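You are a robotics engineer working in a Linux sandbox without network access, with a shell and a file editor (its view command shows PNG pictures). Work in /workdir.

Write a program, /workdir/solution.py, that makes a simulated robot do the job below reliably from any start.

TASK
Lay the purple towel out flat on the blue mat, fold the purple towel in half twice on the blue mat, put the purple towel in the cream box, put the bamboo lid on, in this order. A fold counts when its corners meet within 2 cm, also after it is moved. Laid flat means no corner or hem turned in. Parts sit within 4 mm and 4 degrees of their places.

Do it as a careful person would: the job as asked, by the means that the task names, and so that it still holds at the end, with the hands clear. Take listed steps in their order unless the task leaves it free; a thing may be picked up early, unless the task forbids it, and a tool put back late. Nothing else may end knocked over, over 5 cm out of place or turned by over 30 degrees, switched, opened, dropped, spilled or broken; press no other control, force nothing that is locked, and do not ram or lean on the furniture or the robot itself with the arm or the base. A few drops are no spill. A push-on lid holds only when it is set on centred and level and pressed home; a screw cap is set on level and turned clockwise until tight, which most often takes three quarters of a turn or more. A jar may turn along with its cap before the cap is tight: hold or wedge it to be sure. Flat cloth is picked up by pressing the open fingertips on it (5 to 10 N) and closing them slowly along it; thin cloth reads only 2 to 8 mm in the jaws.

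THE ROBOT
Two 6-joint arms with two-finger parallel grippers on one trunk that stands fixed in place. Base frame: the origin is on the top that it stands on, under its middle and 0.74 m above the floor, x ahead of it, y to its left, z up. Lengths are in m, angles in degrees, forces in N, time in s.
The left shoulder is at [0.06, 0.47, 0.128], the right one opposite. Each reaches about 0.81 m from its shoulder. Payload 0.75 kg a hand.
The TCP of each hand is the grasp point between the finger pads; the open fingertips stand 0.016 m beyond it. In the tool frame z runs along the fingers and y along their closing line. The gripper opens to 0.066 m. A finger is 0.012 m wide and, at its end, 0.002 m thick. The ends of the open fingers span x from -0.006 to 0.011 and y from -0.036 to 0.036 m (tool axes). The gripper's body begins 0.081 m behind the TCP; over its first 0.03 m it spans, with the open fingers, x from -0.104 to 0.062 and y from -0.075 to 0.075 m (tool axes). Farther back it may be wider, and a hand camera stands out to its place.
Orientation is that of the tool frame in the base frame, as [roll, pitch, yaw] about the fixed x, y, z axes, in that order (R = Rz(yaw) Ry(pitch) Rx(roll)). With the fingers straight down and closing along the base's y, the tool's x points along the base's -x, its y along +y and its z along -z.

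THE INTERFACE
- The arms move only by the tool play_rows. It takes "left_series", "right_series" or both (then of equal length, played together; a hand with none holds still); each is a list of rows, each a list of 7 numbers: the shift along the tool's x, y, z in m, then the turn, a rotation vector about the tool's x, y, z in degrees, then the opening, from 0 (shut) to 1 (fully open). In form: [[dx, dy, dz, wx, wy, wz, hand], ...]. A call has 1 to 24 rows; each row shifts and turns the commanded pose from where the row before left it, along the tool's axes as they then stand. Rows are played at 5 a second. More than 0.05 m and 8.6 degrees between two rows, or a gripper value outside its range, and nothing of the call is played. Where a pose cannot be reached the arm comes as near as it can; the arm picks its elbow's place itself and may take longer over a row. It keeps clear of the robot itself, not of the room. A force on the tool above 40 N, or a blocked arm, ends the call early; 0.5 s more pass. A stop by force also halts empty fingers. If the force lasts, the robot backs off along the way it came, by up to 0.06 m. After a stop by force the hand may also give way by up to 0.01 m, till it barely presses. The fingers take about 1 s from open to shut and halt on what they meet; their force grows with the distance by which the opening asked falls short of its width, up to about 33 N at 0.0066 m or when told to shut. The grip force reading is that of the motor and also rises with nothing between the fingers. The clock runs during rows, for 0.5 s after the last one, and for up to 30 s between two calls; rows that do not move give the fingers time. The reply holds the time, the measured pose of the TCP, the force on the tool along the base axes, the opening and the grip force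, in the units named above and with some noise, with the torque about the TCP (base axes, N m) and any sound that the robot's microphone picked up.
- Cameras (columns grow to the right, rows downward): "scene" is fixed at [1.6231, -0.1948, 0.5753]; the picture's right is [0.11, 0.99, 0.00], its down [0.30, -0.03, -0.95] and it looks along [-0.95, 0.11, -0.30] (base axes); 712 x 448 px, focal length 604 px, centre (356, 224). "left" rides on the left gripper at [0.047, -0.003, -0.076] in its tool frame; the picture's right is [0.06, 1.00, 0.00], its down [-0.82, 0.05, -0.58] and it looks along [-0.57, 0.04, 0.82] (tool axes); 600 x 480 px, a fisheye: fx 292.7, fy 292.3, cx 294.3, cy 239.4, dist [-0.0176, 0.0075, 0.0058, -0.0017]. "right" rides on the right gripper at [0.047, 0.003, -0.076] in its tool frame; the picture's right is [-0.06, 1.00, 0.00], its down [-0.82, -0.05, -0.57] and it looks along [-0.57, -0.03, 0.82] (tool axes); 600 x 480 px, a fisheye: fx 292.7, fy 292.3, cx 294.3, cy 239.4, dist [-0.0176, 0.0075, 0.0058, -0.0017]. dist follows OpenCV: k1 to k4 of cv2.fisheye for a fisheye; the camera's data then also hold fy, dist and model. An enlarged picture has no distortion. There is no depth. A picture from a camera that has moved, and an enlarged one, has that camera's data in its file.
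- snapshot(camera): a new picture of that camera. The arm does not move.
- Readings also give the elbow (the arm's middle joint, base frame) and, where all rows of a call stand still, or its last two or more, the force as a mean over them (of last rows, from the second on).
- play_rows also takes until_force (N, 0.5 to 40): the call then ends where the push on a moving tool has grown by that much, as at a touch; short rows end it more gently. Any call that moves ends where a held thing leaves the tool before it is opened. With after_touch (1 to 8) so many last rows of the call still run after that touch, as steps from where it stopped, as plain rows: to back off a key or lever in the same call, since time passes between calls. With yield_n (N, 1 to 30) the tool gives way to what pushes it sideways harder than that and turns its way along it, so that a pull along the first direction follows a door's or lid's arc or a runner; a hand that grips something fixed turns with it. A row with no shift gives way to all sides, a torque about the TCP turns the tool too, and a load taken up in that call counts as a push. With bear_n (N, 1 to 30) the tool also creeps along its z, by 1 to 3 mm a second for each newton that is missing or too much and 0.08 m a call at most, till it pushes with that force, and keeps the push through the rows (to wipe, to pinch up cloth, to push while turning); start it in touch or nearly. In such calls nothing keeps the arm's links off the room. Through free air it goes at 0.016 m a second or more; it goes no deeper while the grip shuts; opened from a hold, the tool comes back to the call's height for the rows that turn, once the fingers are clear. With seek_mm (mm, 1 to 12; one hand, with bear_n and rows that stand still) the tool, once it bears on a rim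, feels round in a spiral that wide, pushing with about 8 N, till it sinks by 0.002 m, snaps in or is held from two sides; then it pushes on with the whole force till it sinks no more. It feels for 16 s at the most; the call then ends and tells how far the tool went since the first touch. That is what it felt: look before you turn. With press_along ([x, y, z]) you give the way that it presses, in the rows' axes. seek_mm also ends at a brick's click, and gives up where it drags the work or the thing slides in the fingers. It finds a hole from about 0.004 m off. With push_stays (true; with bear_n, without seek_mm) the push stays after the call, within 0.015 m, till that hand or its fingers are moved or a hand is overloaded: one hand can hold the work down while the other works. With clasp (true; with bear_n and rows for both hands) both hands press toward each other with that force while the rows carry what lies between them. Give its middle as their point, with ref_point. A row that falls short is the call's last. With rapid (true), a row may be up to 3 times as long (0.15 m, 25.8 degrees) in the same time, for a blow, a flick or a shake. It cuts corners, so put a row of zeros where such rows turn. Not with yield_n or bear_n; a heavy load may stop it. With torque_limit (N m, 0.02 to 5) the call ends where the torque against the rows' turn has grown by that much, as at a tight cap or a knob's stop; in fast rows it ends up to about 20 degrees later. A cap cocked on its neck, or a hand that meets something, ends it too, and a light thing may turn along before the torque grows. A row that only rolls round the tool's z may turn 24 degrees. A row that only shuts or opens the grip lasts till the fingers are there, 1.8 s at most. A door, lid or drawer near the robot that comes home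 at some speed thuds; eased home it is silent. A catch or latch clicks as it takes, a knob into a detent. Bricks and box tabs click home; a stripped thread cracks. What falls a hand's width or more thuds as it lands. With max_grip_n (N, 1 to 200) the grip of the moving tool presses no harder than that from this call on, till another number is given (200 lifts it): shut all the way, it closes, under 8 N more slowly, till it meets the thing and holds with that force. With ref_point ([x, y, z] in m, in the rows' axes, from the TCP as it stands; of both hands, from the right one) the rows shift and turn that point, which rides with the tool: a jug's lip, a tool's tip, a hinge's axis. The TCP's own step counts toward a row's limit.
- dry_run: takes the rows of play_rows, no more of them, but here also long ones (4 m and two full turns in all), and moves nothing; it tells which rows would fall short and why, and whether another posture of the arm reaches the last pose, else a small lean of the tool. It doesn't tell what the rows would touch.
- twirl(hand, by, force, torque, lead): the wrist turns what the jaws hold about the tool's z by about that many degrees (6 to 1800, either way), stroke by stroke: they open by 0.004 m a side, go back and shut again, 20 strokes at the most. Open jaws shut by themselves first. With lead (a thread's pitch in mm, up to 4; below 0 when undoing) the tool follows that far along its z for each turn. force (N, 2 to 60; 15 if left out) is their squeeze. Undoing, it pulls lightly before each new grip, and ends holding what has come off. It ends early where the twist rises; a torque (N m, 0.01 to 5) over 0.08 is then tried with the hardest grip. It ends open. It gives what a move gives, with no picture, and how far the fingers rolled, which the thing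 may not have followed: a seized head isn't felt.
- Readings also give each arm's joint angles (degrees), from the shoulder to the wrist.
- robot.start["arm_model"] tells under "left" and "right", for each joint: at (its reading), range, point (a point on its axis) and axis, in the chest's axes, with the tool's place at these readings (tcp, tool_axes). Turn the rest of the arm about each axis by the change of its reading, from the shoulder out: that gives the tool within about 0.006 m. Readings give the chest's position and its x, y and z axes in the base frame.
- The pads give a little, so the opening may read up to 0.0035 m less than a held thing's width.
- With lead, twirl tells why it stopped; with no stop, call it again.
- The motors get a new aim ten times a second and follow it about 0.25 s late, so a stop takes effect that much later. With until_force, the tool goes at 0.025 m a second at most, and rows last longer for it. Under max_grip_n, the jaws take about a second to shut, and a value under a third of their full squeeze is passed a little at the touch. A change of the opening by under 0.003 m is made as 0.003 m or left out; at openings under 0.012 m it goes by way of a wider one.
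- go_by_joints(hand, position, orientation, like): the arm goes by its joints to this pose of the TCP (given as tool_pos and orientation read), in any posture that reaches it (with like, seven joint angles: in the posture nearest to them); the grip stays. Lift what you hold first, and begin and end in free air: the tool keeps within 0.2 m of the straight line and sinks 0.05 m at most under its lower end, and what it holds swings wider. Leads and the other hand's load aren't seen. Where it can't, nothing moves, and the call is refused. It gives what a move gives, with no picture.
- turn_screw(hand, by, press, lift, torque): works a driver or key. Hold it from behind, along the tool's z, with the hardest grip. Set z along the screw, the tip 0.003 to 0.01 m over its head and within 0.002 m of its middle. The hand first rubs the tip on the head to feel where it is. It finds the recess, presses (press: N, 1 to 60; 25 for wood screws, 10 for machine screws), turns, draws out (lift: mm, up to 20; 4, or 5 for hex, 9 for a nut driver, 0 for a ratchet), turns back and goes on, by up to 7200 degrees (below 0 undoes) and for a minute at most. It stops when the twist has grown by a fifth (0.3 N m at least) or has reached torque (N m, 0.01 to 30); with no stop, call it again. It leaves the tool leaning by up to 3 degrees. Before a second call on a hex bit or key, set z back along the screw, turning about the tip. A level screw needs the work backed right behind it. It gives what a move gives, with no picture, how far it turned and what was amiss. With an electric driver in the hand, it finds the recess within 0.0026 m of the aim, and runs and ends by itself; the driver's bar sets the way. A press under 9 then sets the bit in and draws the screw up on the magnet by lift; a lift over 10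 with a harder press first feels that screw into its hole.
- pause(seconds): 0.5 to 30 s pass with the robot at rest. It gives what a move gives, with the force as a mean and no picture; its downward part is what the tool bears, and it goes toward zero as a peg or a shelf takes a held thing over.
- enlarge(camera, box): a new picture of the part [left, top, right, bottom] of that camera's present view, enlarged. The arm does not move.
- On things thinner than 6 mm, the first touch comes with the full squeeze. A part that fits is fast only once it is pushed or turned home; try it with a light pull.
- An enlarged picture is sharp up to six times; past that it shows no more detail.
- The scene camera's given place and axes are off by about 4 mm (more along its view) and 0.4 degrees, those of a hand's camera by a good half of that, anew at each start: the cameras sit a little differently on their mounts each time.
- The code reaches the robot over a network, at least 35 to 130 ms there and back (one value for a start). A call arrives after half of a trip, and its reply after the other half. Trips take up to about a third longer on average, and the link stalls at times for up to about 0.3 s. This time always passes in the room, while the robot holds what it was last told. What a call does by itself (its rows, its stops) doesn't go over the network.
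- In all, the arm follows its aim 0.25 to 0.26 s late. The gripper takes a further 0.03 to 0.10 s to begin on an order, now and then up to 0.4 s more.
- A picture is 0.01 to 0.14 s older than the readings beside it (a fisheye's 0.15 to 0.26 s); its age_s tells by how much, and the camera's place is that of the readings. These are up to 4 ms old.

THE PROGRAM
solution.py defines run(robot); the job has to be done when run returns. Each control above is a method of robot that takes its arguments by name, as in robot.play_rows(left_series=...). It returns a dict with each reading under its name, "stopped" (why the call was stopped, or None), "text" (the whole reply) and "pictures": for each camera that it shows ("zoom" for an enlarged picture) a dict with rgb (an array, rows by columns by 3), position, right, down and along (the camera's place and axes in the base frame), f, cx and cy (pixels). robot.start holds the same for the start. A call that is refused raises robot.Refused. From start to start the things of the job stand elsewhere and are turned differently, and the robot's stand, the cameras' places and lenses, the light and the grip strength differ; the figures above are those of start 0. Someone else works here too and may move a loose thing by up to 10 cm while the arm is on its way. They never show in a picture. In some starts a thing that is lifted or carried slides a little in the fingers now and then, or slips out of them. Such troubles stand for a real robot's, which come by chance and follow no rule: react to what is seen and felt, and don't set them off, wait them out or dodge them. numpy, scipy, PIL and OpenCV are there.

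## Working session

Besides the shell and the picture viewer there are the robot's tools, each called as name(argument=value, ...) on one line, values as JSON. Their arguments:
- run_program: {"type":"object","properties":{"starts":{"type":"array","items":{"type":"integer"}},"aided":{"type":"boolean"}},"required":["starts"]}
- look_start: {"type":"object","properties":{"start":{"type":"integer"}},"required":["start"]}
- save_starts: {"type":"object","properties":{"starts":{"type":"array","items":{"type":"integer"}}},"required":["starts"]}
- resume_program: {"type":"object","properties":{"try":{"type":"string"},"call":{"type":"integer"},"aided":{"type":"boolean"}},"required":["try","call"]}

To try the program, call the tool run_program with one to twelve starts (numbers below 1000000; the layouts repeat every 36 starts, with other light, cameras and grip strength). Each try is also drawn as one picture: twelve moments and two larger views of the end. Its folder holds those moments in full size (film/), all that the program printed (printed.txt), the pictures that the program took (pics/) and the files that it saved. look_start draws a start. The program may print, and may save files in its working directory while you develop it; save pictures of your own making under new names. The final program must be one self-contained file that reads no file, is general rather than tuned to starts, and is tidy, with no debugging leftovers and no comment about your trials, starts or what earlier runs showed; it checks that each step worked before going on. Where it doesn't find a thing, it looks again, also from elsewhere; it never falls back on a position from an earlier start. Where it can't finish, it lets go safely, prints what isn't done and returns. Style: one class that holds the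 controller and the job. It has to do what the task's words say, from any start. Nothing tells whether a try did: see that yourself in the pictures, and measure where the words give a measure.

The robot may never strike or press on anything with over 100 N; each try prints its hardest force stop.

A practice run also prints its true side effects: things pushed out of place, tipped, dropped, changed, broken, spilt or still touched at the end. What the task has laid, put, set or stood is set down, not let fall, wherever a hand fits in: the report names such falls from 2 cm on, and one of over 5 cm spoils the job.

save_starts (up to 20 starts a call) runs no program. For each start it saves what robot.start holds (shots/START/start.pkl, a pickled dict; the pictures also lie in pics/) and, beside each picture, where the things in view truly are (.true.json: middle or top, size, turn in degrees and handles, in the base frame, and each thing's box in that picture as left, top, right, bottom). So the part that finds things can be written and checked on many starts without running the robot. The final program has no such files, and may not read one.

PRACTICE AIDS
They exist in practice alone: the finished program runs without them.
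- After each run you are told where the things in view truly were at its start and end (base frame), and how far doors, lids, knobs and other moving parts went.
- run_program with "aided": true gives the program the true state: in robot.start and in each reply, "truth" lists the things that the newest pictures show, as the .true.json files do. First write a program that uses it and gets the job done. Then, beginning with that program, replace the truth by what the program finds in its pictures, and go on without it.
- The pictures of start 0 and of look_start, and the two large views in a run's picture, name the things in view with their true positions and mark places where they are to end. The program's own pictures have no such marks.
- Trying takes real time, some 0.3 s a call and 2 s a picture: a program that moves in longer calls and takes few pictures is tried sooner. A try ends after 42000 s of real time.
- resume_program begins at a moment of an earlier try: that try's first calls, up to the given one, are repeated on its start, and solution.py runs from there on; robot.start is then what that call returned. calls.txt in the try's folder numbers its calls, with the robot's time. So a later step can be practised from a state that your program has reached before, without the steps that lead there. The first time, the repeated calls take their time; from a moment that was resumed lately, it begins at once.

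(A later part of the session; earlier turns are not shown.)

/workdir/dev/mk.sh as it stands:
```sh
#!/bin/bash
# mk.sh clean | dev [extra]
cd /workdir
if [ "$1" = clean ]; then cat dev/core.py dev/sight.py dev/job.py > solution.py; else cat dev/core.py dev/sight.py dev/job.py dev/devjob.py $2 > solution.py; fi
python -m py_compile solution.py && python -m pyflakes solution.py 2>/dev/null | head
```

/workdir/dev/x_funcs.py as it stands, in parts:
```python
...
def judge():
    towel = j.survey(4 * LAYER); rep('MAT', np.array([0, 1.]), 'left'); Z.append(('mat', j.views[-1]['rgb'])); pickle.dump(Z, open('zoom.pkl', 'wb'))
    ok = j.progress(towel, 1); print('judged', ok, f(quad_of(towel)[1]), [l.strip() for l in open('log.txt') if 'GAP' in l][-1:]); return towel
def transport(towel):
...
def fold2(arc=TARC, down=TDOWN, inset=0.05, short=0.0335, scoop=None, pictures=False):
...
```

```bash
cd /workdir/dev; sed -n 420,750p job.py
```

```text
        elif way:
            self.laid_ways.append(way)
            self.lay_out(towel, *edges[way], way)
        else:
            self.laid_ways = []
            yaw = self.hang_by_tip(towel)
            self.take_tail()
            self.lay_by_diagonal(yaw)
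            self.doubled = True

    def lay_out(self, towel, left, right, way):
        """Hang the towel by a long edge and draw it down on the mat, outward (way 1) or inward (-1)."""
        self.pinch_edge(towel, left, right, way)
        near, y = self.towel_place()
        gap = min(np.linalg.norm(right - left) + 0.007, TOWEL_LENGTH) - 2 * EDGE_INSET
        end = near + TOWEL_WIDTH / 2 + way * (TOWEL_WIDTH / 2 - HELD_HEM)
        start = np.clip(end - way * 0.35, 0.13, 0.55)
        self.move(self.pair([((left[0] + right[0] + 2 * start) / 4, 0.23), (start, 0.32)], y, gap))
        curve = ((0.265, 0.24), (0.18, 0.19), (0.088, 0.115), (0.02, 0.04), (0.0, 0.012))
        self.move(self.pair([(end - way * rest, height) for rest, height in curve], y, gap))
        self.release(HANDS, 0.5, (0, 0, 0.08))

    def shake_out(self, towel):
        """Lift the towel by its top layer, so that any folds fall open, and trail it down on the mat."""
        middle, yaw = towel.points.mean(0), 0.0
        hand, boxed = "left" if middle[1] > 0.2 else "right", depth_in(self.box, middle) > -0.05
        spots = np.linspace(towel.points[(towel.points @ [1 if boxed else -1, -1]).argmax()], middle, 12)
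        spot = spots[np.minimum(depths_in_towel(towel, spots), 0.045).argmax()]
        if boxed:
            yaw, room = self.box[3], CASE_HALF - [0.06, 0.06]
            spot = self.box[:2] + turn(yaw)[:2, :2] @ np.clip((spot - self.box[:2]) @ turn(yaw)[:2, :2], -room, room)
        self.layered = False
        for grip in (0.58, EDGE_GRIP, 1.0):
            self.travel({hand: posture(hand, spot, 0.075, yaw)}, grip)
            self.play({hand: [[*self.pose(hand), row] for row in [grip] * 23 + [0]]}, bear_n=5)
            if self.reading[hand + "_opening"] > 0.002:
                break
        self.holding.add(hand)
        y = self.mat[1] + (0.05 if hand == "left" else -0.06)
        trail = ((0.3, 0.49), (0.44, 0.42), (0.42, 0.3), (0.32, 0.15), (0.23, 0.04))
        self.move({hand: [posture(hand, spot, 0.42, yaw), *(posture(hand, (x, y), height, yaw) for x, height in trail)]}, grip=0)
        self.release([hand], EDGE_GRIP)

    def hang_by_tip(self, towel):
        """Lift the towel by its sharpest tip, and trail its lowest corner out on the mat; gives the hand's yaw.

        That corner flares toward the side of the fingers where the cloth lay, so this side has to trail."""
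        def merit(corner):
            tried = sum(np.linalg.norm(corner.at - tip) < 0.12 for tip in self.tried_tips[-2:])
            stretch = max(np.linalg.norm(corner.at - SHOULDER["left"][:2]) - 0.55, 0)
            return corner.sharpness - 0.3 * corner.inward[0] - tried - 5 * stretch

        tips = [corner for corner in corners_of(towel) if np.linalg.norm(corner.at - SHOULDER["left"][:2]) > 0.17]
        far = SimpleNamespace(at=towel.points[towel.points[:, 0].argmax()], inward=np.array([-1.0, 0.0]))
        tip = max(tips, key=merit, default=far)
        self.tried_tips.append(tip.at)
        yaw = wrap(bearing(tip.inward), 180)
        self.pinch(towel, {"left": (tip.at + 0.022 * tip.inward, yaw)}, 1.0)
        hold = -90 if heading(yaw) @ tip.inward > 0 else 85
        lifted = (self.pose("left")[:2] + [0.3, 0.3]) / 2
        self.move({"left": [posture("left", lifted, 0.3, (yaw + hold) / 2),
                            *(posture("left", (0.27, y), 0.49, hold) for y in (0.22, 0.13, 0.04))]})
        length = hanging_length(self.picture("scene"), self.pose("left")[:3])
        if length < 0.36:
            self.move({"left": [posture("left", (0.29, y), height, hold) for y, height in ((0.1, 0.4), (0.16, 0.3), (0.42, 0.04))]})
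            self.release(["left"], 0.7)
            self.layered = True
            raise Setback("the towel did not hang by a corner")
        trail = ((0.07, -0.02), (0.13, 0.005), (0.2, 0.04), (0.28, 0.11), (0.34, 0.18))
        self.move({"left": [posture("left", (0.27, y), length - drop, hold) for y, drop in trail]})
        return hold

    def take_tail(self):
        """With the right hand, take the corner that lies opposite the held one."""
        for attempt in range(3):
            self.travel({"right": posture("right", (0.25, -0.01), 0.17, 80)})
            tail = outline_of([self.look("right")], LAYER)
            if tail is None or tail.points[:, 1].min() > 0.21:
                raise Setback("the towel's free corner has not trailed out")
            tip = tail.points[tail.points[:, 1].argmin()]
            inward = unit(self.pose("left")[:2] - tip)
            try:
                self.pinch(tail, {"right": (tip + (0.025 + 0.005 * attempt) * inward, bearing(inward))}, 1.0)
                return
            except Setback:
                if "left" not in self.holding or attempt == 2:
                    raise

    def lay_by_diagonal(self, yaw):
        """Lay the doubled towel down with a brisk start, so that both hanging corners trail."""
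        y, yaws = self.towel_place()[1] + 0.035, (yaw, 90)
        self.move(self.pair([(0.28, 0.27)], y, 0.36, yaws))
        self.move(self.pair([(0.18, 0.3), (0.14, 0.275)], y, 0.405, yaws))
        sweep = ((0.22, 0.235), (0.28, 0.18), (0.32, 0.13), (0.35, 0.09), (0.375, 0.06), (0.4, 0.04), (0.42, 0.025), (0.435, 0.02))
        self.play({hand: [[*pose, 0] for pose in way] for hand, way in self.pair(sweep, y, 0.405, yaws).items()}, rapid=True)
        self.release(HANDS, 0.6, (0, 0, 0.07))

    def fold_across(self, towel):
        """Fold the far edge onto the near one, with a hand at either corner.

        The upper layer is set a little to the right, since the next fold pushes its left end out."""
        def arc(stages):
            return {hand: [swung(hand, posture(hand, starts[hand] + share * (goals[hand] - starts[hand]), height, yaws[hand]), lean * outward)
                           for share, height, lean in stages] for hand in HANDS}

        near_right, near_left, far_left, far_right = quad_of(towel)[0]
        self.layered, self.laid_ways = True, []
        self.pinch_edge(towel, far_left, far_right, 1)
        starts = {hand: self.pose(hand)[:2] for hand in HANDS}
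        along = unit(near_right - near_left)
        outward = across(along)
        yaws = {"left": bearing(along), "right": bearing(-along)}
        corners = {"left": near_left + 0.018 * outward, "right": near_right + 0.018 * outward}
        offsets = {hand: (HELD_HEM - beyond - self.overreach[0]) * outward + (FOLD_SHIFT + side * EDGE_INSET) * along
                   for hand, side, beyond in zip(HANDS, (1, -1), (0.0, 0.011))}
        goals = {hand: corners[hand] + offsets[hand] for hand in HANDS}
        try:
            self.move(arc([(0.2, 0.06, 0), (0.6, 0.07, 5)]))
            for hand in HANDS:
                goals[hand] = corner_near(self.look(hand), corners[hand], LAYER) + offsets[hand]
            self.move(arc([(0.8, 0.052, 24)]))
            self.settle({hand: way[0] for hand, way in arc([(1, 0.02, 30)]).items()}, 0.006)
        except Setback:
            back = {hand: way for hand, way in arc([(0.5, 0.09, 0), (-0.08, 0.02, 0)]).items() if hand in self.holding}
            if back:
                self.move(back)
                self.release(list(back), 0.5)
            raise
        self.release(HANDS, 0.4, (*-0.02 * outward, 0.04))

    def fold_along(self, towel):
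        """Fold the left end onto the right one."""
        near_right, near_left, far_left, far_right = quad_of(towel)[0]
        along = unit(near_right + far_right - near_left - far_left)
        outward, yaw = across(along), bearing(across(along))
        self.scoop("left", towel, near_left + FOLD_INSET * unit(far_left - near_left), along, 2)
        start, corner = self.pose("left")[:2], near_right
        offset = (FOLD_INSET - 0.003) * outward + (self.overreach[1] - 0.0335) * along
        self.move({"left": [posture("left", start + share * (corner + offset - start), height, yaw)
                            for share, height in ((0.02, 0.035), (0.1, 0.065), (0.3, 0.11), (0.62, 0.12))]}, grip=0)
        corner = corner_near(self.look("left"), corner, 2 * LAYER)
        self.move({"left": [posture("left", corner + offset - back * along, height, yaw)
                            for back, height in ((0.04, 0.1), (0.015, 0.075), (0.004, 0.05))]})
        self.settle({"left": posture("left", corner + offset, 0.036, yaw)})
        self.let_down("left", -along, 0.006)
        self.slide_clear(corner + (FOLDED_TWICE[1] * outward - FOLDED_TWICE[0] * along) / 2, yaw)

    def slide_clear(self, middle, yaw):
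        """Slide the folded towel under the open fingertips, so that the right hand has room beside the box."""
        right = max(left_wall(self.box)[:, 1].max() + STACK_ROOM, self.mat[1] - MAT_HALF[1] + 0.03)
        shift = np.maximum([self.mat[0] - 0.09, right + FOLDED_TWICE[0] / 2] - middle, 0)
        if np.linalg.norm(shift) > 0.008:
            self.move({"left": [posture("left", middle, height, yaw) for height in (0.06, 3 * LAYER)]}, grip=1.0)
            here = self.pose("left")
            self.play({"left": [[*here + [*share * shift, 0, 0, 0, 0], 1] for share in [0] * 3 + [*np.linspace(0, 1, 9)]]}, bear_n=3)
            self.move({"left": [self.pose("left") + [0, 0, 0.05, 0, 0, 0]]})

    def inner_tip(self, hand, inward, opening):
        here = self.pose(hand)
        closing = axes_of(here)[:, 1]
        return here[:3] + opening / 2 * closing * np.sign(closing[:2] @ inward)

    def let_down(self, hand, inward, held):
        """Open about the inner fingertip, so that the outer one lets the held edge down, and lift off outward."""
        pin, opening = self.inner_tip(hand, inward, held), held + 0.033
        stages = np.linspace((held, self.pose(hand)[4:] @ inward), (opening, 0), 11)[1:]
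        self.holding.clear()
        self.play({hand: [pinning(pin, inward, *stage) for stage in stages]})
        pin = self.inner_tip(hand, inward, opening)
        self.play({hand: [pinning(pin + [*-out * inward, rise], inward, opening + 0.6 * out, 0)
                          for out, rise in ((0.002, 0.004), (0.006, 0.012), (0.012, 0.03), (0.012, 0.06))]})

    def scoop(self, hand, towel, edge, inward, layers):
        """Pin the layers with the inner finger, and slide the outer one under their edge."""
        opening, depth, rise = SCOOPS[layers]
        stages = [(gap, min(np.degrees(np.arcsin(min(rise / gap, 1))), MOST_TILT))
                  for gap in np.linspace(opening, STACK_HELD * layers / 4, 13)]

        def pose(height):
            return pinning(np.array([*edge + depth * inward, height]), inward, *stages[0])[:6]

        self.travel({hand: pose(rise + 0.058)}, opening / FULL_OPENING)
        edge = edge + (self.found_again(hand, towel, edge, 0.8 * layers * LAYER) - edge) @ inward * inward
        self.settle({hand: pose(layers * LAYER + 0.014)}, 0.003)
        self.move({hand: [pose(rise)]})
        self.play({hand: [[*self.pose(hand), self.grip[hand]]] * 4}, bear_n=6)
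        pin = self.inner_tip(hand, inward, opening)
        rows = [pinning(pin, inward, *stage) for stage in stages[1:]]
        self.play({hand: [*rows, [*rows[-1][:6], 0]]}, bear_n=6)
        self.holding.add(hand)

    def carry_stack(self, origin, inward, stages):
        """Lead the stack's held end through stages: how far inward of the origin, and how high."""
        poses = [posture("right", origin + ahead * inward, height, yaw_across(inward)) for ahead, height in stages]
        self.move({"right": [swung("right", pose, (CARRY_TILT - pose[4:] @ inward) * inward) for pose in poses]}, grip=0)

    def release_stack(self, inward):
        """Open about the inner fingertip, so that the outer one lets the hems down, and lift off."""
        pin = self.inner_tip("right", inward, STACK_HELD)
        stages = np.linspace((0, STACK_HELD, CARRY_TILT), (0.003, 0.05, 3), 11)[1:]
        self.holding.clear()
        self.play({"right": [pinning(pin - [*out * inward, 0], inward, opening, tilt) for out, opening, tilt in stages]})
        self.move({"right": [self.pose("right") + [0, 0, 0.06, 0, 0, 0]]})

    def put_in_box(self, towel):
        """Lift the folded towel by its loose corners, which hang it a little askew, and lay it in the box.

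        Laying rolls the crease, so that the top half comes short; a last short drag rolls it back."""
        near_right, near_left, far_left, far_right = quad_of(towel)[0]
        inward = unit(near_left + far_left - near_right - far_right)
        edge = near_right + STACK_INSET * unit(far_right - near_right)
        home = edge + 0.097 * inward
        self.find_box()
        way, way_back = -heading(self.box[3] - STACK_SKEW), heading(bearing(inward) - STACK_SKEW)
        middle = self.box[:2] - 0.017 * across(heading(self.box[3]))
        self.scoop("right", towel, edge, inward, 4)
        self.carry_stack(home, inward, [(-0.045, 0.055)])
        if self.reading["right_opening"] < STACK_LEAST:
            self.carry_stack(home, inward, LAYING[-1:])
            self.release_stack(inward)
            raise Setback("the fingers did not catch all layers")
        self.carry_stack(home, inward, [(-0.027, 0.08), (0.023, 0.16), (0.023, 0.25)])
        for stages in (LAYING[:2], LAYING[2:5]):
            self.carry_stack(middle, way, stages)
            moved = self.box_moved()
            if moved or self.reading["right_opening"] < STACK_LEAST:
                self.carry_stack(middle, way, LAYING[:1])
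                self.carry_stack(home, way_back, LAYING)
                self.release_stack(way_back)
                raise Setback("the box was moved" if moved else "a layer slipped out of the fingers")
        self.carry_stack(middle, way, LAYING[5:])
        self.release_stack(way)
        towel = outline_of([self.find_box()], 0.004 + 4 * LAYER)
        if towel is None or depth_in(self.box, towel.points).min() < -0.002:
            raise Setback("the towel does not lie inside the box")
        if not (has_size(towel, FOLDED_TWICE[::-1], 0.02) and self.corners_meet(towel, {"right": 3}, 2)):
            raise Setback("the folds came apart in the box")

    # ------------------------------------------------------------ the lid

    def close_box(self):
        for attempt in range(6):
            try:
                lid = None if self.lid is None else self.find_lid()
                if lid is not None and lid[2] > 0.025:
                    self.grip_knob(lid)
                    self.put_lid_back()
                self.put_lid_on(watch_box=attempt < 3)
                return
            except Setback as problem:
                print(f"Trying again: {problem}.")
                self.recover()
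        raise Setback("the lid does not go on")

    def put_lid_on(self, watch_box):
        """Measure the box from close above it, fetch the lid, seat it, and check it from the same place."""
        self.find_box()
        over_box = posture("right", self.box[:2], LID_CARRY, self.box[3])
        self.travel({"right": over_box})
        self.box, hits = fit_box(self.look("right"), self.box, 2.0)
        if np.sort(hits)[1] < 0.3:
            raise Setback("the box is not where it was")
        self.lid = self.grip_knob(self.find_lid())
        self.move({"right": [self.lid + [0, 0, LID_CARRY - self.lid[2], 0, 0, 0], over_box]})
        seated = self.box + [0, 0, PLATE, 0, 0, 0]
        seat = self.held_lid()(seated)
        if watch_box and self.box_moved():
            raise Setback("the box was moved")
        self.settle({"right": seat + [0, 0, PLUG + 0.007, 0, 0, 0]}, 0.002)
        downhill = np.zeros(2)
        for _ in range(4):
            self.work_in(0.006 * downhill, seat[2])
            self.move({"right": [over_box]}, grip=1.0)
            lid, hits = fit_lid(self.look("right", False), seated)
            off = lid - seated
            if np.sort(hits)[1] < 0.3:
                break
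            if off[2] < 0.0025 and np.linalg.norm(off[4:]) < 1.0:
                return
            downhill = -unit(off[4:])
            self.grip_knob(lid)
            seat[2] = seated[2] + KNOB_GRIP
        raise Setback("the lid did not sink into its seat")

    def grip_knob(self, lid):
        """Take the lid by its knob; gives the lid's pose as seen from close by."""
        self.travel({"right": raised(lid, 0.055)})
        lid, hits = fit_lid(self.look("right", False), lid)
        if np.sort(hits)[1] < 0.3:
            raise Setback("the lid is not where it was")
        self.settle({"right": raised(lid, KNOB_GRIP)})
        self.knob_offset = (lid - self.pose("right"))[:2] @ heading(lid[3])
        self.play({"right": [[*self.pose("right"), 0]]})
        if not 0.015 < self.reading["right_opening"] < 0.034:
            self.release(["right"], 1.0)
            raise Setback("the fingers missed the knob")
        self.holding.add("right")
        return lid

    def held_lid(self):
        """A function that gives the hand's pose for a pose of the lid, as the lid now sits in the fingers."""
        view, hand = self.look("right", False), self.pose("right")
        guess = hand + [*self.knob_offset * heading(hand[3]), -KNOB_GRIP, 0, 0, 0]
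        lid, hits = fit_rectangle(view, view.red - view.blue, CASE_HALF, guess,
                                  np.array([0.001, 0.001, 0.005, 3, 4, 4]), (0.025, 0.01, 0.004), 0.02)
        if np.sort(hits)[1] < 0.1:
            raise Setback("the lid cannot be made out in the hand")
        offset, twist = (hand - lid)[:3] @ axes_of(lid), axes_of(lid).T @ axes_of(hand)
        return lambda goal: pose_of("right", goal[:3] + axes_of(goal) @ offset, axes_of(goal) @ twist)

    def work_in(self, shift, height):
        """Circle the lid under a light push until its plug sinks into the box, and let go of it."""
        for radius in (0.008, 0.013):
            circle = [shift + radius * heading(self.box[3] + angle) for angle in range(0, 421, 30)]
            here = self.pose("right")
            self.play({"right": [[*(here + [*spot, 0, 0, 0, 0]), 0] for spot in [(0, 0)] * 5 + circle + [shift] * 3]}, bear_n=3)
            if -0.01 < self.pose("right")[2] - height < 0.005:
                self.release(["right"], 0.6, (0, 0, 0.035))
                return
        raise Setback("the lid does not find its seat")

    def put_lid_back(self):
        now = self.pose("right")
        above = np.array([*now[:2], LID_CARRY, now[3], 0, 0]), self.lid + [0, 0, LID_CARRY - self.lid[2], 0, 0, 0]
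        self.move({"right": [*above, self.lid + [0, 0, 0.03, 0, 0, 0]]})
        self.settle({"right": self.lid + [0, 0, KNOB_GRIP + 0.002, 0, 0, 0]}, 0.004)
        self.release(["right"], 0.6)


def run(robot):
    TowelJob(robot).run()
```

```bash
cd /workdir/dev; sed -n 1,110p core.py; cat devjob.py
```

```text
from contextlib import suppress
from itertools import combinations
from types import SimpleNamespace

import cv2
import numpy as np
from scipy.ndimage import gaussian_filter, gaussian_filter1d, maximum_filter1d, median_filter
from scipy.optimize import least_squares
from scipy.spatial import cKDTree
from scipy.spatial.transform import Rotation

HANDS = ("left", "right")
SHOULDER = {"left": np.array([0.06, 0.47, 0.128]), "right": np.array([0.06, -0.47, 0.128])}
UPPER_ARM, FOREARM, WRIST_TO_TCP, TCP_TO_TIP = 0.3059, 0.3, 0.2, 0.016
FULL_OPENING = 0.066
FINGER_CORNER = (0.0075, 0.034)
MOST_LEAN, LONGEST_SPAN = 20, 0.588
LONGEST_ROW = np.array([0.049, 8.5])
FINGERS_DOWN = np.diag([-1.0, 1.0, -1.0])
OFFSET_SPREAD = np.array([0.015, 0.012, 0.012, 0.05, 0.03, 0.05, 0.01, 0.01, 0.003])
PLAY_SPREAD = np.repeat([0.0012, 0.004], 3)
MARKS = 100

MAT_HALF = np.array([0.185, 0.23])
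GRID_HALF, GRID_STEP = np.array([0.16, 0.2]), 0.04
TABLE_TINT = np.array([-0.075, -0.035])

TOWEL_WIDTH, TOWEL_LENGTH, LAYER = 0.297, 0.396, 0.0055
FLAT, OPEN_AREA = (0.389, 0.287), 0.082
FOLDED_ONCE, FOLDED_TWICE = (0.393, 0.143), (0.189, 0.142)
EVEN_FOLDS, MOST_GAP, EDGE_STEP = (0.1385, 0.1875), 0.0185, 0.0055
EDGE_INSET, EDGE_BITE, EDGE_GRIP, HELD_HEM = 0.018, 0.012, 0.7, 0.031
FOLD_SHIFT, FOLD_INSET, STACK_INSET, STACK_SKEW = 0.0105, 0.05, 0.043, 10
STACK_ROOM, STACK_HELD, STACK_LEAST = 0.07, 0.012, 0.008
SCOOPS = {2: (0.046, 0.035, 0.007), 4: (0.066, 0.054, 0.0215)}
MOST_TILT, CARRY_TILT = 28, 21
LAYING = [(0.07, 0.25), (0.075, 0.19), (0.084, 0.17), (0.074, 0.148), (0.026, 0.1), (-0.013, 0.068), (-0.024, 0.052),
          (-0.022, 0.024), (-0.031, 0.02), (-0.04, 0.02), (-0.049, 0.02)]

CASE_HALF, OPENING_HALF = np.array([0.124, 0.099]), np.array([0.12, 0.095])
BOX_GAP, LEEWAY = 0.032, 0.018
RIM_HEIGHT, PLATE, PLUG, KNOB_GRIP = 0.055, 0.005, 0.007, 0.008

PARKING = {"left": ((0.3, 0.42), 0.25, 0), "right": ((0.28, -0.36), 0.24, 20)}
CLEAR_HEIGHT, LID_CARRY = 0.11, 0.105

CELL = 0.002
PLAN = np.stack(np.meshgrid(np.arange(0.0, 0.66, CELL), np.arange(-0.8, 0.8, CELL), indexing="ij"), -1)
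WORKTOP = (np.abs(PLAN - [0.34, 0]) < [0.26, 0.64]).all(-1)


class Setback(Exception):
    """A step did not work out."""


# ---------------------------------------------------------------- geometry
# A hand's pose is [x, y, z, yaw, lean_x, lean_y]: the point between its fingertips, the heading
# of its camera (the jaws close across it), and how far the fingers are swung toward +x and +y.

def rotation(vector):
    return Rotation.from_rotvec(np.asarray(vector, float)).as_matrix()


def turn(degrees):
    return rotation([0, 0, np.radians(degrees)])


def heading(degrees):
    return np.array([np.cos(np.radians(degrees)), np.sin(np.radians(degrees))])


def bearing(vector):
    return float(np.degrees(np.arctan2(vector[1], vector[0])))


def wrap(degrees, period=360.0):
    return (degrees + period / 2) % period - period / 2


def unit(vector):
    return vector / (np.linalg.norm(vector, axis=-1, keepdims=True) + 1e-12)


def across(vector):
    return np.array([-vector[1], vector[0]])


def axes_of(pose):
    return rotation(np.radians([pose[5], -pose[4], 0])) @ turn(pose[3]) @ FINGERS_DOWN


def pose_of(hand, tip, axes):
    lean = unit(axes[:2, 2]) * np.degrees(np.arccos(np.clip(-axes[2, 2], -1, 1)))
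    upright = rotation(np.radians([lean[1], -lean[0], 0])).T @ axes
    arm = bearing(tip - SHOULDER[hand])
    return np.array([*tip, arm + wrap(bearing(-upright[:, 0]) - arm), *lean])


def skeleton(hand, tcp, axes):
    """The arm's six joints with its tool at this pose: a point of each one's axis, and the axes."""
    shoulder, wrist = SHOULDER[hand], tcp - WRIST_TO_TCP * axes[:, 2]
    span = np.clip(np.linalg.norm(wrist - shoulder), 0.05, UPPER_ARM + FOREARM - 1e-4)
    hinge = unit(np.cross([0, 0, 1], wrist - shoulder))
    lift = np.arccos((UPPER_ARM**2 + span**2 - FOREARM**2) / (2 * UPPER_ARM * span))
    elbow = shoulder + UPPER_ARM * rotation(-lift * hinge) @ unit(wrist - shoulder)
    forearm = unit(wrist - elbow)
    return (np.array([shoulder, shoulder, elbow, wrist, wrist, wrist]),
            np.array([[0, 0, 1], hinge, hinge, forearm, unit(np.cross(forearm, axes[:, 2])), axes[:, 2]]))




import os, sys, time, pickle, re, traceback
np.set_printoptions(precision=4, suppress=True, linewidth=220)
START = int(re.search(r'start(\d+)', os.getcwd()).group(1))
LOG = open('log.txt', 'w', buffering=1)
def say(*a): print(*a, file=LOG)
_print = print
def print(*a, **k):
    _print(*a, **k)
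    if 'file' not in k: _print('PRINT', *a, file=LOG)
def r3(a, n=3): return np.round(np.asarray(a, float), n).tolist()
CAP = 480
class Spy:
    def __init__(s, robot, n=0):
        s._r = robot; s.start = robot.start; s.Refused = robot.Refused; s.n = n; s.truth = robot.start.get('truth'); s.calls = []; s.t = robot.start.get('t', 0); s.known = {}; s.lidlog = False
    def __getattr__(s, name):
        def f(**k):
            t = time.time()
            if s.t > CAP: raise KeyboardInterrupt('cap')
            try: r = getattr(s._r, name)(**k)
            except s.Refused as e:
                say('REFUSED', name, e); raise
            s.n += 1; s.t = r.get('t', s.t)
            if r.get('truth'):
                s.truth = r['truth']
                for th in r['truth']: s.known[th['name']] = th
            s.calls.append((name, k, {a: b for a, b in r.items() if a not in ('pictures', 'text')} | {'offsets': dict(s.job.offsets)}))
            if name == 'play_rows' and s.lidlog:
                say('      lid', *[(t['centre'], t['yaw'], t['tilt']) for t in r.get('truth') or [] if t['name'] in ('bamboo lid', 'cream box') and 'centre' in t])
            if name == 'play_rows':
                hs = [h for h in HANDS if h + '_series' in k]
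                say(f'    #{s.n} t{r["t"]} w{time.time()-t:.0f} n{len(k[hs[0]+"_series"])}', *[f"|{h[0]} {r[h+'_tool_pos']} {r[h+'_orientation']} F{r[h+'_contact_force']} o{r[h+'_opening']} g{r[h+'_finger_force']}" for h in hs], (r['stopped'] or '')[:90],
                    *[l[:200] for l in r['text'].split('\n') if 'reach' in l or 'sound' in l or 'hear' in l])
            return r
        return f
class Dev(TowelJob):
    def __init__(s, robot, n=0):
        super().__init__(Spy(robot, n)); s.views = []; s.notes = []; s.robot.job = s
    def err(s, h): return error_model(h, *read_pose(s.reading, h)) @ s.offsets[h]
    def tw(s):
        t = s.robot.known.get('purple towel')
        return '' if t is None else f"corners {r3(t['own_corners'])} open {t.get('lies_open')}"
    def picture(s, camera):
        v = super().picture(camera)
        if camera == 'scene':
            say(f'    #{s.robot.n} scene v{len(s.views)}'); s.keep('scene', v)
        return v
    def look(s, hand, *a, **k):
        t = time.process_time()
        v = super().look(hand, *a, **k)
        say(f'    #{s.robot.n} look', hand, f'v{len(s.views)}', v.exact, (s.err(hand)[:3] * 1000).round(1), np.degrees(s.err(hand)[3:]).round(1), 'th', r3(np.degrees(s.offsets[hand][:6]),1), r3(s.offsets[hand][6:]*1000,0), 'pose', s.pose(hand).round(3), f'cpu {time.process_time()-t:.1f}')
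        s.keep(hand, v); return v
    def keep(s, name, v):
        s.views.append(dict(name=name, call=s.robot.n, step=getattr(s, '_step', ''), rgb=v.rgb, at=v.at.copy(), axes=v.axes, focal=v.focal, centre=v.centre, fisheye=v.fisheye, cast=s.cast.get(name, (0, 0)), truth=s.robot.truth,
                            poses={h: s.pose(h) for h in HANDS}, mat=None if s.mat is None else s.mat.copy(), box=s.box, reading={a: b for a, b in s.reading.items() if a not in ('pictures', 'text')}, error={h: s.err(h) for h in HANDS}, offsets=dict(s.offsets)))
    def state(s): return {k: v for k, v in vars(s).items() if k not in ('robot', 'views', 'reading', 'notes', 'box_seen')}
    def progress(s, towel, *a):
        r = super().progress(towel, *a)
        quad, sides = quad_of(towel)
        say('  PROGRESS', a, '->', r, 'quad', r3(quad), 'sides', r3(sides), 'area', round(towel.area, 4), 'unseen', int(towel.unseen.sum()), 'creases', len(towel.creases), 'flaws', r3([c.flaw for c in corners_of(towel)], 1))
        say('  TRUTH', s.tw())
        s.notes.append(('towel', s.robot.n, len(s.views), towel, r))
        return r
    def corners_meet(s, towel, indices, folds, *a):
        s.notes.append(('meet', s.robot.n, len(s.views), towel, (indices, folds)))
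        r = super().corners_meet(towel, indices, folds, *a); say('  MEET', r, folds, 'sides', r3(quad_of(towel)[1]), s.overreach, s.tw()); return r
    def box_moved(s):
        r = super().box_moved(); say('  MOVED?', r, [(t['centre'], t['yaw']) for n, t in s.robot.known.items() if n == 'cream box']); return r
    def save(s): pickle.dump((s.views, s.robot.calls), open('log.pkl', 'wb')); pickle.dump(s.notes, open('notes.pkl', 'wb'))
def _logged(name):
    def f(s, *a, **k):
        say(f'STEP {name} at #{s.robot.n} t{s.robot.t} v{len(s.views)}')
        os.makedirs('states', exist_ok=True); pickle.dump((s.state(), a), open(f'states/{s.robot.n}_{name}.pkl', 'wb'))
        before, s._step = getattr(s, '_step', ''), name
        s.robot.lidlog |= name == 'grip_knob'
        try: return getattr(TowelJob, name)(s, *a, **k)
        except Setback as e:
            say(f'SETBACK in {name}: {e}'); raise
        finally:
            s._step = before
            if name in ('find_box', 'put_lid_on', 'grip_knob', 'work_in'):
                say('  BOX', r3(s.box, 4) if s.box is not None else None, 'lid', r3(s.lid, 4) if s.lid is not None else None, [(n, {k: v for k, v in t.items() if k in ('centre', 'middle', 'turn', 'turn_deg', 'yaw', 'tilt')}) for n, t in s.robot.known.items() if n in ('cream box', 'bamboo lid')])
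            if name == 'put_in_box': say('  INBOX', s.tw())
            if name in ('spread', 'fold_across', 'fold_along', 'put_in_box', 'put_lid_on'): s.save()
    return f
for _n in 'find_mat find_box survey make_room spread shake_out hang_by_tip take_tail lay_by_diagonal lay_out fold_across fold_along slide_clear put_in_box scoop release_stack put_lid_on grip_knob work_in put_lid_back recover'.split():
    if hasattr(TowelJob, _n): setattr(Dev, _n, _logged(_n))
_fit_rectangle = fit_rectangle
def fit_rectangle(view, image, half, pose, *a):
    p, h = _fit_rectangle(view, image, half, pose, *a); say('      fit', r3(p[:3], 4), r3(p[3:], 2), r3(h, 2)); return p, h
_corner_gap = corner_gap
def corner_gap(*a):
    r = _corner_gap(*a); say('  GAP', r3(r * 1000, 1), round(1000 * np.linalg.norm(r), 1)); return r
def run(robot):
    j = Dev(robot)
    try: experiment(j)
    except (Exception, KeyboardInterrupt):
        traceback.print_exc(limit=-3); traceback.print_exc(file=LOG)
    say('END', j.robot.t); j.save()
def experiment(j): j.run()
```

```bash
cd /workdir/dev; cat sight.py
```

```text
# ---------------------------------------------------------------- the table from above

def from_above(view, image, height=0.0, stride=1):
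    """The image laid on a level plane, in the cells of PLAN."""
    cells = PLAN[::stride, ::stride]
    return sample(image, project(view, np.dstack([cells, np.full(cells.shape[:2], height)])))


def in_sight(view):
    """The pixels that show neither the robot nor the lens's dark rim."""
    dark = ~lit(view, 0.48) & (np.hypot(view.red, view.blue) < 0.16) | ~lit(view, 0.2)
    return ~morph(morph(dark, cv2.MORPH_OPEN, 7), cv2.MORPH_DILATE, 9)


def warmth(view):
    return np.clip(view.red - view.blue, -0.04, 0.4)


def match_rectangle(plan, half, weights, where, near):
    """The best place of a rectangle in a coarse plan, as (x, y, yaw) and a score; the yaw lies near the given one.

    The weights count the plan's mean in the rectangle's middle, just inside it and just outside it."""
    span = np.arange(-np.hypot(*half) - 0.02, np.hypot(*half) + 0.02, 2 * CELL)
    span = np.concatenate([-span[span > CELL][::-1], [0], span[span > CELL]])
    offsets = np.stack(np.meshgrid(span, span, indexing="ij"), -1)
    best = (-np.inf, None)
    for yaw in near + np.arange(-48, 49, 3.0):
        depth = (half - np.abs(offsets @ turn(yaw)[:2, :2])).min(-1)
        zones = depth > 0.04, (depth > 0) & (depth < 0.014), (depth < 0) & (depth > -0.014)
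        kernel = sum(weight * zone / zone.sum() for weight, zone in zip(weights, zones))
        score = np.where(where[::2, ::2], cv2.filter2D(plan, -1, kernel, borderType=cv2.BORDER_CONSTANT), -np.inf)
        cell = np.unravel_index(score.argmax(), score.shape)
        if score[cell] > best[0]:
            best = (score[cell], np.array([*PLAN[::2, ::2][cell], yaw]))
    return best[1], best[0]


def fit_rectangle(view, image, half, pose, spread, searches, least):
    """Fit a rectangle's pose to where the image falls off outward; also gives each side's share of hits."""
    along = np.linspace(-0.88, 0.88, 32)
    ones = np.ones_like(along)
    points = np.concatenate([np.stack(pair, -1) for pair in ((ones, along), (-ones, along), (along, ones), (along, -ones))]) * half
    normals = np.repeat([[1, 0], [-1, 0], [0, 1], [0, -1]], len(along), axis=0)
    visible, guess = in_sight(view), np.array(pose, float)
    for search in searches:
        offsets = np.linspace(-search, search, 41)
        axes = axes_of(pose)
        pixels = project(view, pose[:3] + (points[:, None] + normals[:, None] * offsets[:, None]) @ axes[:, :2].T)
        way = unit(pixels[:, -1:] - pixels[:, :1])
        fall = (sample(image, pixels - way) - sample(image, pixels + way)) * (sample(visible, pixels) > 0.99)
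        peak = fall.argmax(1)[:, None]
        near = np.linalg.norm(pixels - np.take_along_axis(pixels, peak[..., None], 1), axis=-1) < 3
        weight = np.maximum(fall - 0.6 * fall.max(1, keepdims=True), 0) * near
        found = (fall.max(1) > least) & (peak[:, 0] % 40 > 0)
        if found.sum() < 15:
            return pose, np.zeros(4)
        ray = rays(view, (pixels * weight[..., None]).sum(1)[found] / weight.sum(1)[found, None])

        def misses(trial):
            axes = axes_of(trial)
            sheet = unit(np.cross(trial[:3] + points[found] @ axes[:, :2].T - view.at, normals[found, ::-1] @ axes[:, :2].T))
            return (sheet * ray).sum(1) * view.focal[0]

        def cost(trial, width):
            miss = misses(trial) / width
            return np.concatenate([np.sign(miss) * np.sqrt(np.log1p(miss**2)), (trial - guess) / spread])

        for width in (4.0, 1.0):
            pose = least_squares(cost, pose, args=(width,), x_scale=spread, max_nfev=20, ftol=1e-4).x
    found[found] = np.abs(misses(pose)) < 1.5
    return pose, found.reshape(4, -1).mean(1)


def outline_of(views, height):
    """The towel's outline as evenly spaced points, with a flag on those that border on unseen ground."""
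    towel, clear = np.zeros((2, *PLAN.shape[:2]), bool)
    for view in views:
        steep = np.linalg.norm(PLAN - view.at[:2], axis=-1) < 1.5 * (view.at[2] - height)
        mask = towel_mask(view)
        towel |= steep & (from_above(view, mask, height) > 0.5)
        clear |= steep & (from_above(view, in_sight(view) & ~mask, height) > 0.5)
    towel = morph(morph(towel & ~clear, cv2.MORPH_CLOSE, 3), cv2.MORPH_OPEN, 2)
    contours = cv2.findContours(towel.astype(np.uint8), cv2.RETR_EXTERNAL, cv2.CHAIN_APPROX_NONE)[0]
    contour = max(contours, key=cv2.contourArea, default=np.zeros((1, 1, 2), int))
    if cv2.contourArea(contour) * CELL**2 < 0.0008:
        return None
    columns, rows = contour[:, 0].T
    unseen = morph(morph(~towel & ~clear, cv2.MORPH_OPEN, 5), cv2.MORPH_DILATE, 7)[rows, columns]
    points = gaussian_filter1d(PLAN[rows, columns], 1.0, axis=0, mode="wrap")
    way = np.cumsum(np.linalg.norm(points - np.roll(points, 1, axis=0), axis=1))
    even = np.stack([np.interp(np.arange(way[0], way[-1], CELL), way, values) for values in (*points.T, unseen)], -1)
    return SimpleNamespace(points=even[:, :2], unseen=even[:, 2] > 0, area=cv2.contourArea(contour) * CELL**2)


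def corners_of(outline):
    """The outline's corners, each with its two sides and a flaw that is under 1 for a flat, square one."""
    points, count = outline.points, len(outline.points)
    back, ahead = unit(np.roll(points, 13, axis=0) - points), unit(np.roll(points, -13, axis=0) - points)
    turning = back[:, 1] * ahead[:, 0] - back[:, 0] * ahead[:, 1]
    sharpness = np.where(turning * turning.sum() > 0, (back * ahead).sum(1), -1)
    corners = []
    for index in np.nonzero((sharpness > -0.65) & (sharpness == maximum_filter1d(sharpness, 21, mode="wrap")))[0]:
        arms = [(index + way * np.arange(4, 26)) % count for way in (-1, 1)]
        middles = np.array([points[arm].mean(0) for arm in arms])
        sides = np.array([np.linalg.svd(points[arm] - middle)[2][0] for arm, middle in zip(arms, middles)])
        sides *= np.sign(((middles - points[index]) * sides).sum(1))[:, None]
        normals = sides[:, ::-1] * [-1, 1]
        meet = np.linalg.lstsq(normals, (normals * middles).sum(1), rcond=None)[0]
        bend = max(np.abs((points[arm] - middle) @ normal).max() for arm, middle, normal in zip(arms, middles, normals))
        blunt = np.linalg.norm(points - meet, axis=1).min()
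        flaw = max(abs(sides[0] @ sides[1]) / 0.3, bend / 0.0035, blunt / 0.007)
        if not outline.unseen[(index + np.arange(-8, 9)) % count].any():
            corners.append(SimpleNamespace(at=meet if flaw < 1.2 else points[index], sides=sides, flaw=flaw,
                                           inward=unit(back[index] + ahead[index]), sharpness=sharpness[index]))
    return corners


def creases_of(view, height):
    """Places and directions on the towel where its shading changes sharply, as at an edge that lies on it."""
    light = cv2.GaussianBlur(view.light, (0, 0), 1.0)
    marks = edges(light, morph(towel_mask(view), cv2.MORPH_ERODE, 9), 0.018)
    spots, ahead = (on_level(view, marks[:, :2] + step * marks[:, [3, 2]] * [-1, 1], height) for step in (0, 1))
    return np.hstack([spots, unit(ahead - spots)])


def depths_in_towel(towel, spots):
    return np.array([cv2.pointPolygonTest(towel.points.astype(np.float32), spot.tolist(), True) for spot in spots])


def quad_of(outline):
    """The outline's extreme points (near right, near left, far left, far right) and the sides between them."""
    angle = wrap(cv2.minAreaRect(outline.points.astype(np.float32))[2], 90)
    quad = np.array([outline.points[(outline.points @ heading(angle + way)).argmax()] for way in (225, 135, 45, -45)])
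    return quad, np.linalg.norm(np.roll(quad, -1, axis=0) - quad, axis=1)


def lies_flat(towel):
    quad, sides = quad_of(towel)
    corners = [corner.at for corner in corners_of(towel) if corner.flaw < 1.2]
    return (len(corners) == 4 and cKDTree(corners).query(quad)[0].max() < 0.01 and len(towel.creases) < 60
            and (np.abs(sides - FLAT * 2) < 0.011).all() and towel.area > 0.985 * FLAT[0] * FLAT[1])


def has_size(towel, size, slack):
    return (np.abs(quad_of(towel)[1] - size * 2) < slack).all() and towel.area > 0.9 * size[0] * size[1]


def top_edge(view, corner, inward, aside, height):
    """How far inward of a corner the top layer's edge lies, at some distance aside from it.

    That edge is the innermost sharp step from dark to bright, or else the outline."""
    depth, spread = np.arange(-0.02, 0.06, 0.0005), np.linspace(-0.012, 0.012, 25)[:, None]
    steps = []
    for slant in np.linspace(-0.3, 0.3, 9):
        spots = corner + aside + spread[..., None] * unit(aside) + (depth + slant * spread)[..., None] * inward
        pixels = project(view, np.dstack([spots, np.full(spots.shape[:2], height)]))
        light = sample(view.light, pixels).mean(0)
        steps.append(gaussian_filter1d(light, 2, order=1) - gaussian_filter1d(median_filter(np.gradient(light), 25), 2))
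    step = np.max(steps, axis=0)
    outline = depth[np.argmax(sample(towel_mask(view), pixels).mean(0) > 0.5)]
    found = (step == maximum_filter1d(step, 9)) & (step > EDGE_STEP) & (depth < outline + 0.045)
    return np.max(depth[found], initial=outline)


def corner_gap(view, corner, ways, height):
    """The way from the top layer's corner to the farthest corner that shows under it, along the short and long side."""
    outline = outline_of([view], height)
    if outline is None or np.linalg.norm(outline.points - corner, axis=1).min() > 0.02:
        raise Setback("the towel is not where it was")
    top = [top_edge(view, corner, ways[0], 0.035 * ways[1], height), top_edge(view, corner, ways[1], 0.022 * ways[0], height)]
    points = (outline.points - corner) @ ways.T - CELL
    points = points[np.linalg.norm(points, axis=1) < 0.035]
    return max((top - points[(points @ slope).argmin()] for slope in ((1, 0.4), (0.4, 1))), key=np.linalg.norm)


def shift_between(old, new, spot):
    """How far the outline around a spot lies from where it was seen before; None if it is not the same."""
    seen = new.points[~new.unseen & (np.linalg.norm(new.points - spot, axis=1) < 0.06)]
    if len(seen) < 12:
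        return None
    tree, shift = cKDTree(old.points), np.zeros(2)
    for _ in range(30):
        gaps, nearest = tree.query(seen - shift)
        shift += np.average(seen - shift - old.points[nearest], axis=0, weights=1 / (gaps + 0.003))
    return shift if np.linalg.norm(shift) < 0.025 and np.median(gaps) < 0.006 else None


def corner_near(view, expected, height):
    """The towel's corner that the view shows by the expected place; that place if it shows none."""
    outline = outline_of([view], height)
    found = [corner.at for corner in (corners_of(outline) if outline else []) if np.linalg.norm(corner.at - expected) < 0.035]
    return min(found, key=lambda at: np.linalg.norm(at - expected), default=expected)


def runs_on(towel, corner, way):
    """Whether a corner's side goes on as a crease where it meets other cloth, and so lies on top of it."""
    side, steps = corner.sides[(corner.sides @ way).argmax()], np.arange(0, 0.2, 0.004)
    entry = steps[np.argmax(depths_in_towel(towel, corner.at + steps[:, None] * side) > 0.009)]
    ahead, aside = ((towel.creases[:, :2] - corner.at) @ axis for axis in (side, across(side)))
    return np.sum((np.abs(ahead - entry - 0.005) < 0.015) & (np.abs(aside) < 0.012) & (np.abs(towel.creases[:, 2:] @ side) > 0.96)) > 5


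def upper_edge(towel):
    """The left and right end of the long edge that lies on top of a towel doubled along its diagonal, or None.

    It runs from a square corner on the near side to one of the tips, more often the right one."""
    found = []
    for right, left in combinations(sorted(corners_of(towel), key=lambda corner: corner.at[1]), 2):
        along, length = unit(right.at - left.at), np.linalg.norm(right.at - left.at)
        ends = (left, along), (right, -along)
        if 0.25 < abs(along[0]) < 0.76 and 0.28 < length < 0.425 and (towel.points.mean(0) - left.at) @ across(along) > 0:
            flaws = [min(end.flaw, 2) if (end.sides @ way).max() > 0.93 else 2 for end, way in ends]
            mirrored = int(along[0] < 0)
            on_top = flaws[mirrored] < 1.2 and runs_on(towel, *ends[mirrored])
            if on_top or not mirrored:
                found.append((sum(flaws) + 10 * abs(length - FLAT[0]) + mirrored - 3 * on_top, (left.at, right.at)))
    return min(found, key=lambda edge: edge[0], default=(0, None))[1]


def outer_edge(towel, way):
    """The left and right end of an open towel's far (way 1) or near (-1) edge; None unless it is a long one."""
    quad = quad_of(towel)[0]
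    squares = [corner.at for corner in corners_of(towel) if corner.flaw < 1.2]
    left, right = (next((at for at in squares if np.linalg.norm(at - end) < 0.01), end) for end in quad[[2, 3] if way > 0 else [1, 0]])
    return (left, right) if 0.325 < np.linalg.norm(right - left) < 0.425 else None


def hanging_length(view, top):
    """How far the towel hangs below a point, as the scene camera sees it."""
    side, z = np.meshgrid(np.arange(-0.2, 0.2, CELL), np.arange(0, top[2], CELL))
    plane = np.dstack([top[:2] + side[..., None] * across(unit(top[:2] - view.at[:2])), z])
    mask = morph(sample(towel_mask(view, 0.28), project(view, plane)) > 0.5, cv2.MORPH_CLOSE, 5)
    count, labels, stats, _ = cv2.connectedComponentsWithStats(mask.astype(np.uint8))
    if count < 2:
        raise Setback("the towel does not hang from the hand")
    return np.clip(top[2] - z[labels == 1 + stats[1:, 4].argmax()].min() + 0.018, 0.24, 0.44)


def depth_in(pose, points):
    """How far points lie inside the outline of the box or the lid; negative outside it."""
    return (CASE_HALF - np.abs((points - pose[:2]) @ turn(pose[3])[:2, :2])).min(-1)


def left_wall(box):
    return box[:2] + CASE_HALF * [[1, 1], [-1, 1]] @ turn(box[3])[:2, :2].T


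def fit_box(view, guess, slant=0.5):
    """The rim's pose: first by the walls' colour, then by the bright rim around the opening."""
    spread = np.array([0.01, 0.01, 0.005, 3, slant, slant])
    pose, _ = fit_rectangle(view, warmth(view), CASE_HALF - 0.002, guess, spread, (0.015, 0.006), 0.02)
    return fit_rectangle(view, -view.light, OPENING_HALF, pose, spread / 2, (0.005, 0.003), 0.03)


def fit_lid(view, guess):
    spread = np.array([0.01, 0.01, 0.01, 3, 3, 3])
    return fit_rectangle(view, view.red - view.blue, CASE_HALF, guess, spread, (0.02, 0.008, 0.004), 0.02)
```

```bash
cd /workdir/dev; cp job.py job_v15.py; cp core.py core_v15.py; cat > plan.json <<'E'
[["098_start117/s113","fold2(scoop=(0.056,0.045,0.005),short=0.043); transport(judge())"],
 ["098_start110/s164","fold2(scoop=(0.056,0.045,0.005),short=0.043); transport(judge())"],
 ["098_start124/s128","fold2(scoop=(0.056,0.045,0.005),short=0.043); transport(judge())"]]
E
echo 0 > k.txt; ./mk.sh dev dev/x_any.py; ls ../runs | tail -5
```

```text
108_start124
109_start124
110_start124
111_start124
112_start124
```

resume_program(try="098_start117", call=113, aided=true)

```text
start 117: the program ran to its end; ended at 235 s after 75 calls; force stops 0; side effects: none; picture: runs/113_start117/film.png
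truly, at the start (base frame, m): purple towel middle [0.408, 0.499, 0.025], its own corners [[0.399, 0.426, 0.002], [0.513, 0.526, 0.011], [0.297, 0.574, 0.003], [0.434, 0.417, 0.045]], 23% lying open; blue mat top [0.385, 0.155, 0.0], turned 90.0 degrees; cream box top [0.367, -0.194, 0.005], turned 93.0 degrees; cream box middle [0.367, -0.194, 0.028], turned 93.0 degrees; bamboo lid middle [0.325, -0.425, 0.017], turned 90.0 degrees
truly, at the end (base frame, m): purple towel middle [0.366, -0.191, 0.021], its own corners [[0.456, -0.256, 0.012], [0.454, -0.261, 0.025], [0.453, -0.268, 0.032], [0.447, -0.246, 0.008]], 25% lying open; blue mat top [0.385, 0.155, 0.0], turned 90.0 degrees; cream box top [0.368, -0.194, 0.005], turned 93.0 degrees; cream box middle [0.368, -0.194, 0.028], turned 93.0 degrees; bamboo lid middle [0.325, -0.425, 0.017], turned 90.0 degrees
VARIANT ['098_start117/s113', 'fold2(scoop=(0.056,0.045,0.005),short=0.043); transport(judge())']
F1 right [0 -6] left [4 -10]
  scooped o7.2 tip [308 301 4] bottom [222 -44 3] rel [[-6 -1 17] [364 -39 37] [388 -47 5]] top 0.04 spread 397
  arc o6.1 tip [288 106 120] bottom [222 -44 3] rel [[-6 -1 17] [115 -25 124] [161 -19 147]] top 0.15 spread 168
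  corner [0 0] lean [ 2. 35.]
  low o5.3 tip [279 -12 37] bottom [222 -44 3] rel [[-6 -1 17] [21 -8 59] [61 -9 41]] top 0.066 spread 67
MAT o66.1 tip [277 -25 121] bottom [222 -44 3] rel [[-7 3 7] [-2 1 13] [3 7 20]] top 0.031 spread 11
MAT o66.1 tip [227 169 319] bottom [222 -44 3] rel [[-7 3 7] [-2 1 13] [3 7 20]] top 0.031 spread 11
judged 2 [187 146 186 141] ['GAP [-6.1, 9.8] 11.6']
   stage o11.4 z43 lean [20  1] Ar-tip [-15 39 1] rel [[-4 3 6] [1 7 40] [16 10 48]] top 0.092 spread 22
   stage o11.4 z254 lean [24 -8] Ar-tip [-15 38 -5] rel [[-3 3 6] [0 12 39] [14 17 45]] top 0.296 spread 22
   stage o11.0 z183 lean [21  0] Ar-tip [-15 30 -6] rel [[-6 1 11] [1 13 41] [15 18 47]] top 0.224 spread 27
   stage o11.0 z104 lean [21  0] Ar-tip [-16 28 -6] rel [[-6 1 11] [2 15 41] [15 21 46]] top 0.144 spread 29
   stage o11.0 z53 lean [21  0] Ar-tip [-15 26 -7] rel [[-5 3 11] [2 16 41] [14 22 47]] top 0.093 spread 26
   stage o11.0 z28 lean [20  0] Ar-tip [-15 27 -7] rel [[-5 1 12] [1 15 41] [13 20 47]] top 0.068 spread 26
   stage o11.4 z21 lean [22  0] Ar-tip [-15 26 -7] rel [[-5 3 9] [-1 16 40] [8 20 46]] top 0.06 spread 21
OK
BOXED o65.4 z121 lean [0 0] Ar-tip [24 11 -113] rel [[-8 10 4] [-6 15 17] [-5 22 24]] top 0.042 spread 23
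['GAP [-8.4, 5.9] 10.3']
```

```bash
cd /workdir/dev; cat t_all.py; cat t_z3.py; python t_z3.py 113; grep -l INBOX ../runs/0[6-9]*/log.txt | tr '\n' ' '
```

```text
exec(open('/workdir/dev/t_fold.py').read().split("if __name__")[0])
import ast
f=lambda a: str((np.asarray(a)*1000).round().astype(int).tolist()).replace(', ',' ')
def table(n,s):
    txt=open(f'/workdir/runs/{n:03d}_start{s}/log.txt').read().split('\n'); gaps=[]
    for l in txt:
        if l.startswith('  GAP'): gaps.append(l[6:].strip())
        m=re.match(r'  MEET (\w+) (\d) sides (\[.*?\]) (\[.*?\]) corners (\[\[.*\]\])',l)
        if not m: continue
        P=np.array(ast.literal_eval(m.group(5))); sides=ast.literal_eval(m.group(3))
        if m.group(2)=='1':
            o=np.argsort(P[:,1]); R,Lf=P[o[:2]],P[o[2:]]; R=R[np.argsort(R[:,2])]; Lf=Lf[np.argsort(Lf[:,2])]
            al=unit(R[0,:2]-Lf[0,:2]); M=np.array([al,-across(al)])
            print(n,s,'F1',m.group(1),'B-A (right,over): left',f(M@(Lf[1]-Lf[0])[:2]),'right',f(M@(R[1]-R[0])[:2]),f(sides),gaps)
        else:
            P=P[np.argsort(P[:,2])]; inbox=sides[0]<sides[1]
            if inbox:
                yaw=float(re.findall(r"BOX \[[^,]*,[^,]*,[^,]*, (-?[\d.]+)",'\n'.join(txt))[-1]); w=heading(yaw)
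            else: w=np.array([0,1.])
            M=np.array([w,across(w)])
            print(n,s,'  BOX' if inbox else ' F2',m.group(1),'(in,out)',f((P[1:,:2]-P[0,:2])@M.T),'z',f(P[:,2]),'spread',round(1000*np.linalg.norm(P[:,None,:2]-P[:,:2],axis=-1).max()),f(sides),gaps)
        gaps=[]
for n in sys.argv[1:]:
    for d in runs(n): table(int(n),int(d.split('start')[1]))
exec(open('/workdir/dev/tools.py').read())
sheet([label(cv2.resize(im,(480,360),interpolation=cv2.INTER_AREA),f'{n} {t}') for n in sys.argv[1:] for t,im in pickle.load(open(runs(n)[0]+'/zoom.pkl','rb'))],3)
../runs/065_start44/log.txt ../runs/065_start45/log.txt ../runs/065_start46/log.txt ../runs/077_start48/log.txt ../runs/077_start50/log.txt ../runs/077_start51/log.txt ../runs/078_start40/log.txt ../runs/082_start52/log.txt ../runs/082_start54/log.txt ../runs/082_start55/log.txt ../runs/091_start52/log.txt ../runs/092_start40/log.txt ../runs/093_start56/log.txt ../runs/093_start57/log.txt ../runs/093_start59/log.txt 
```

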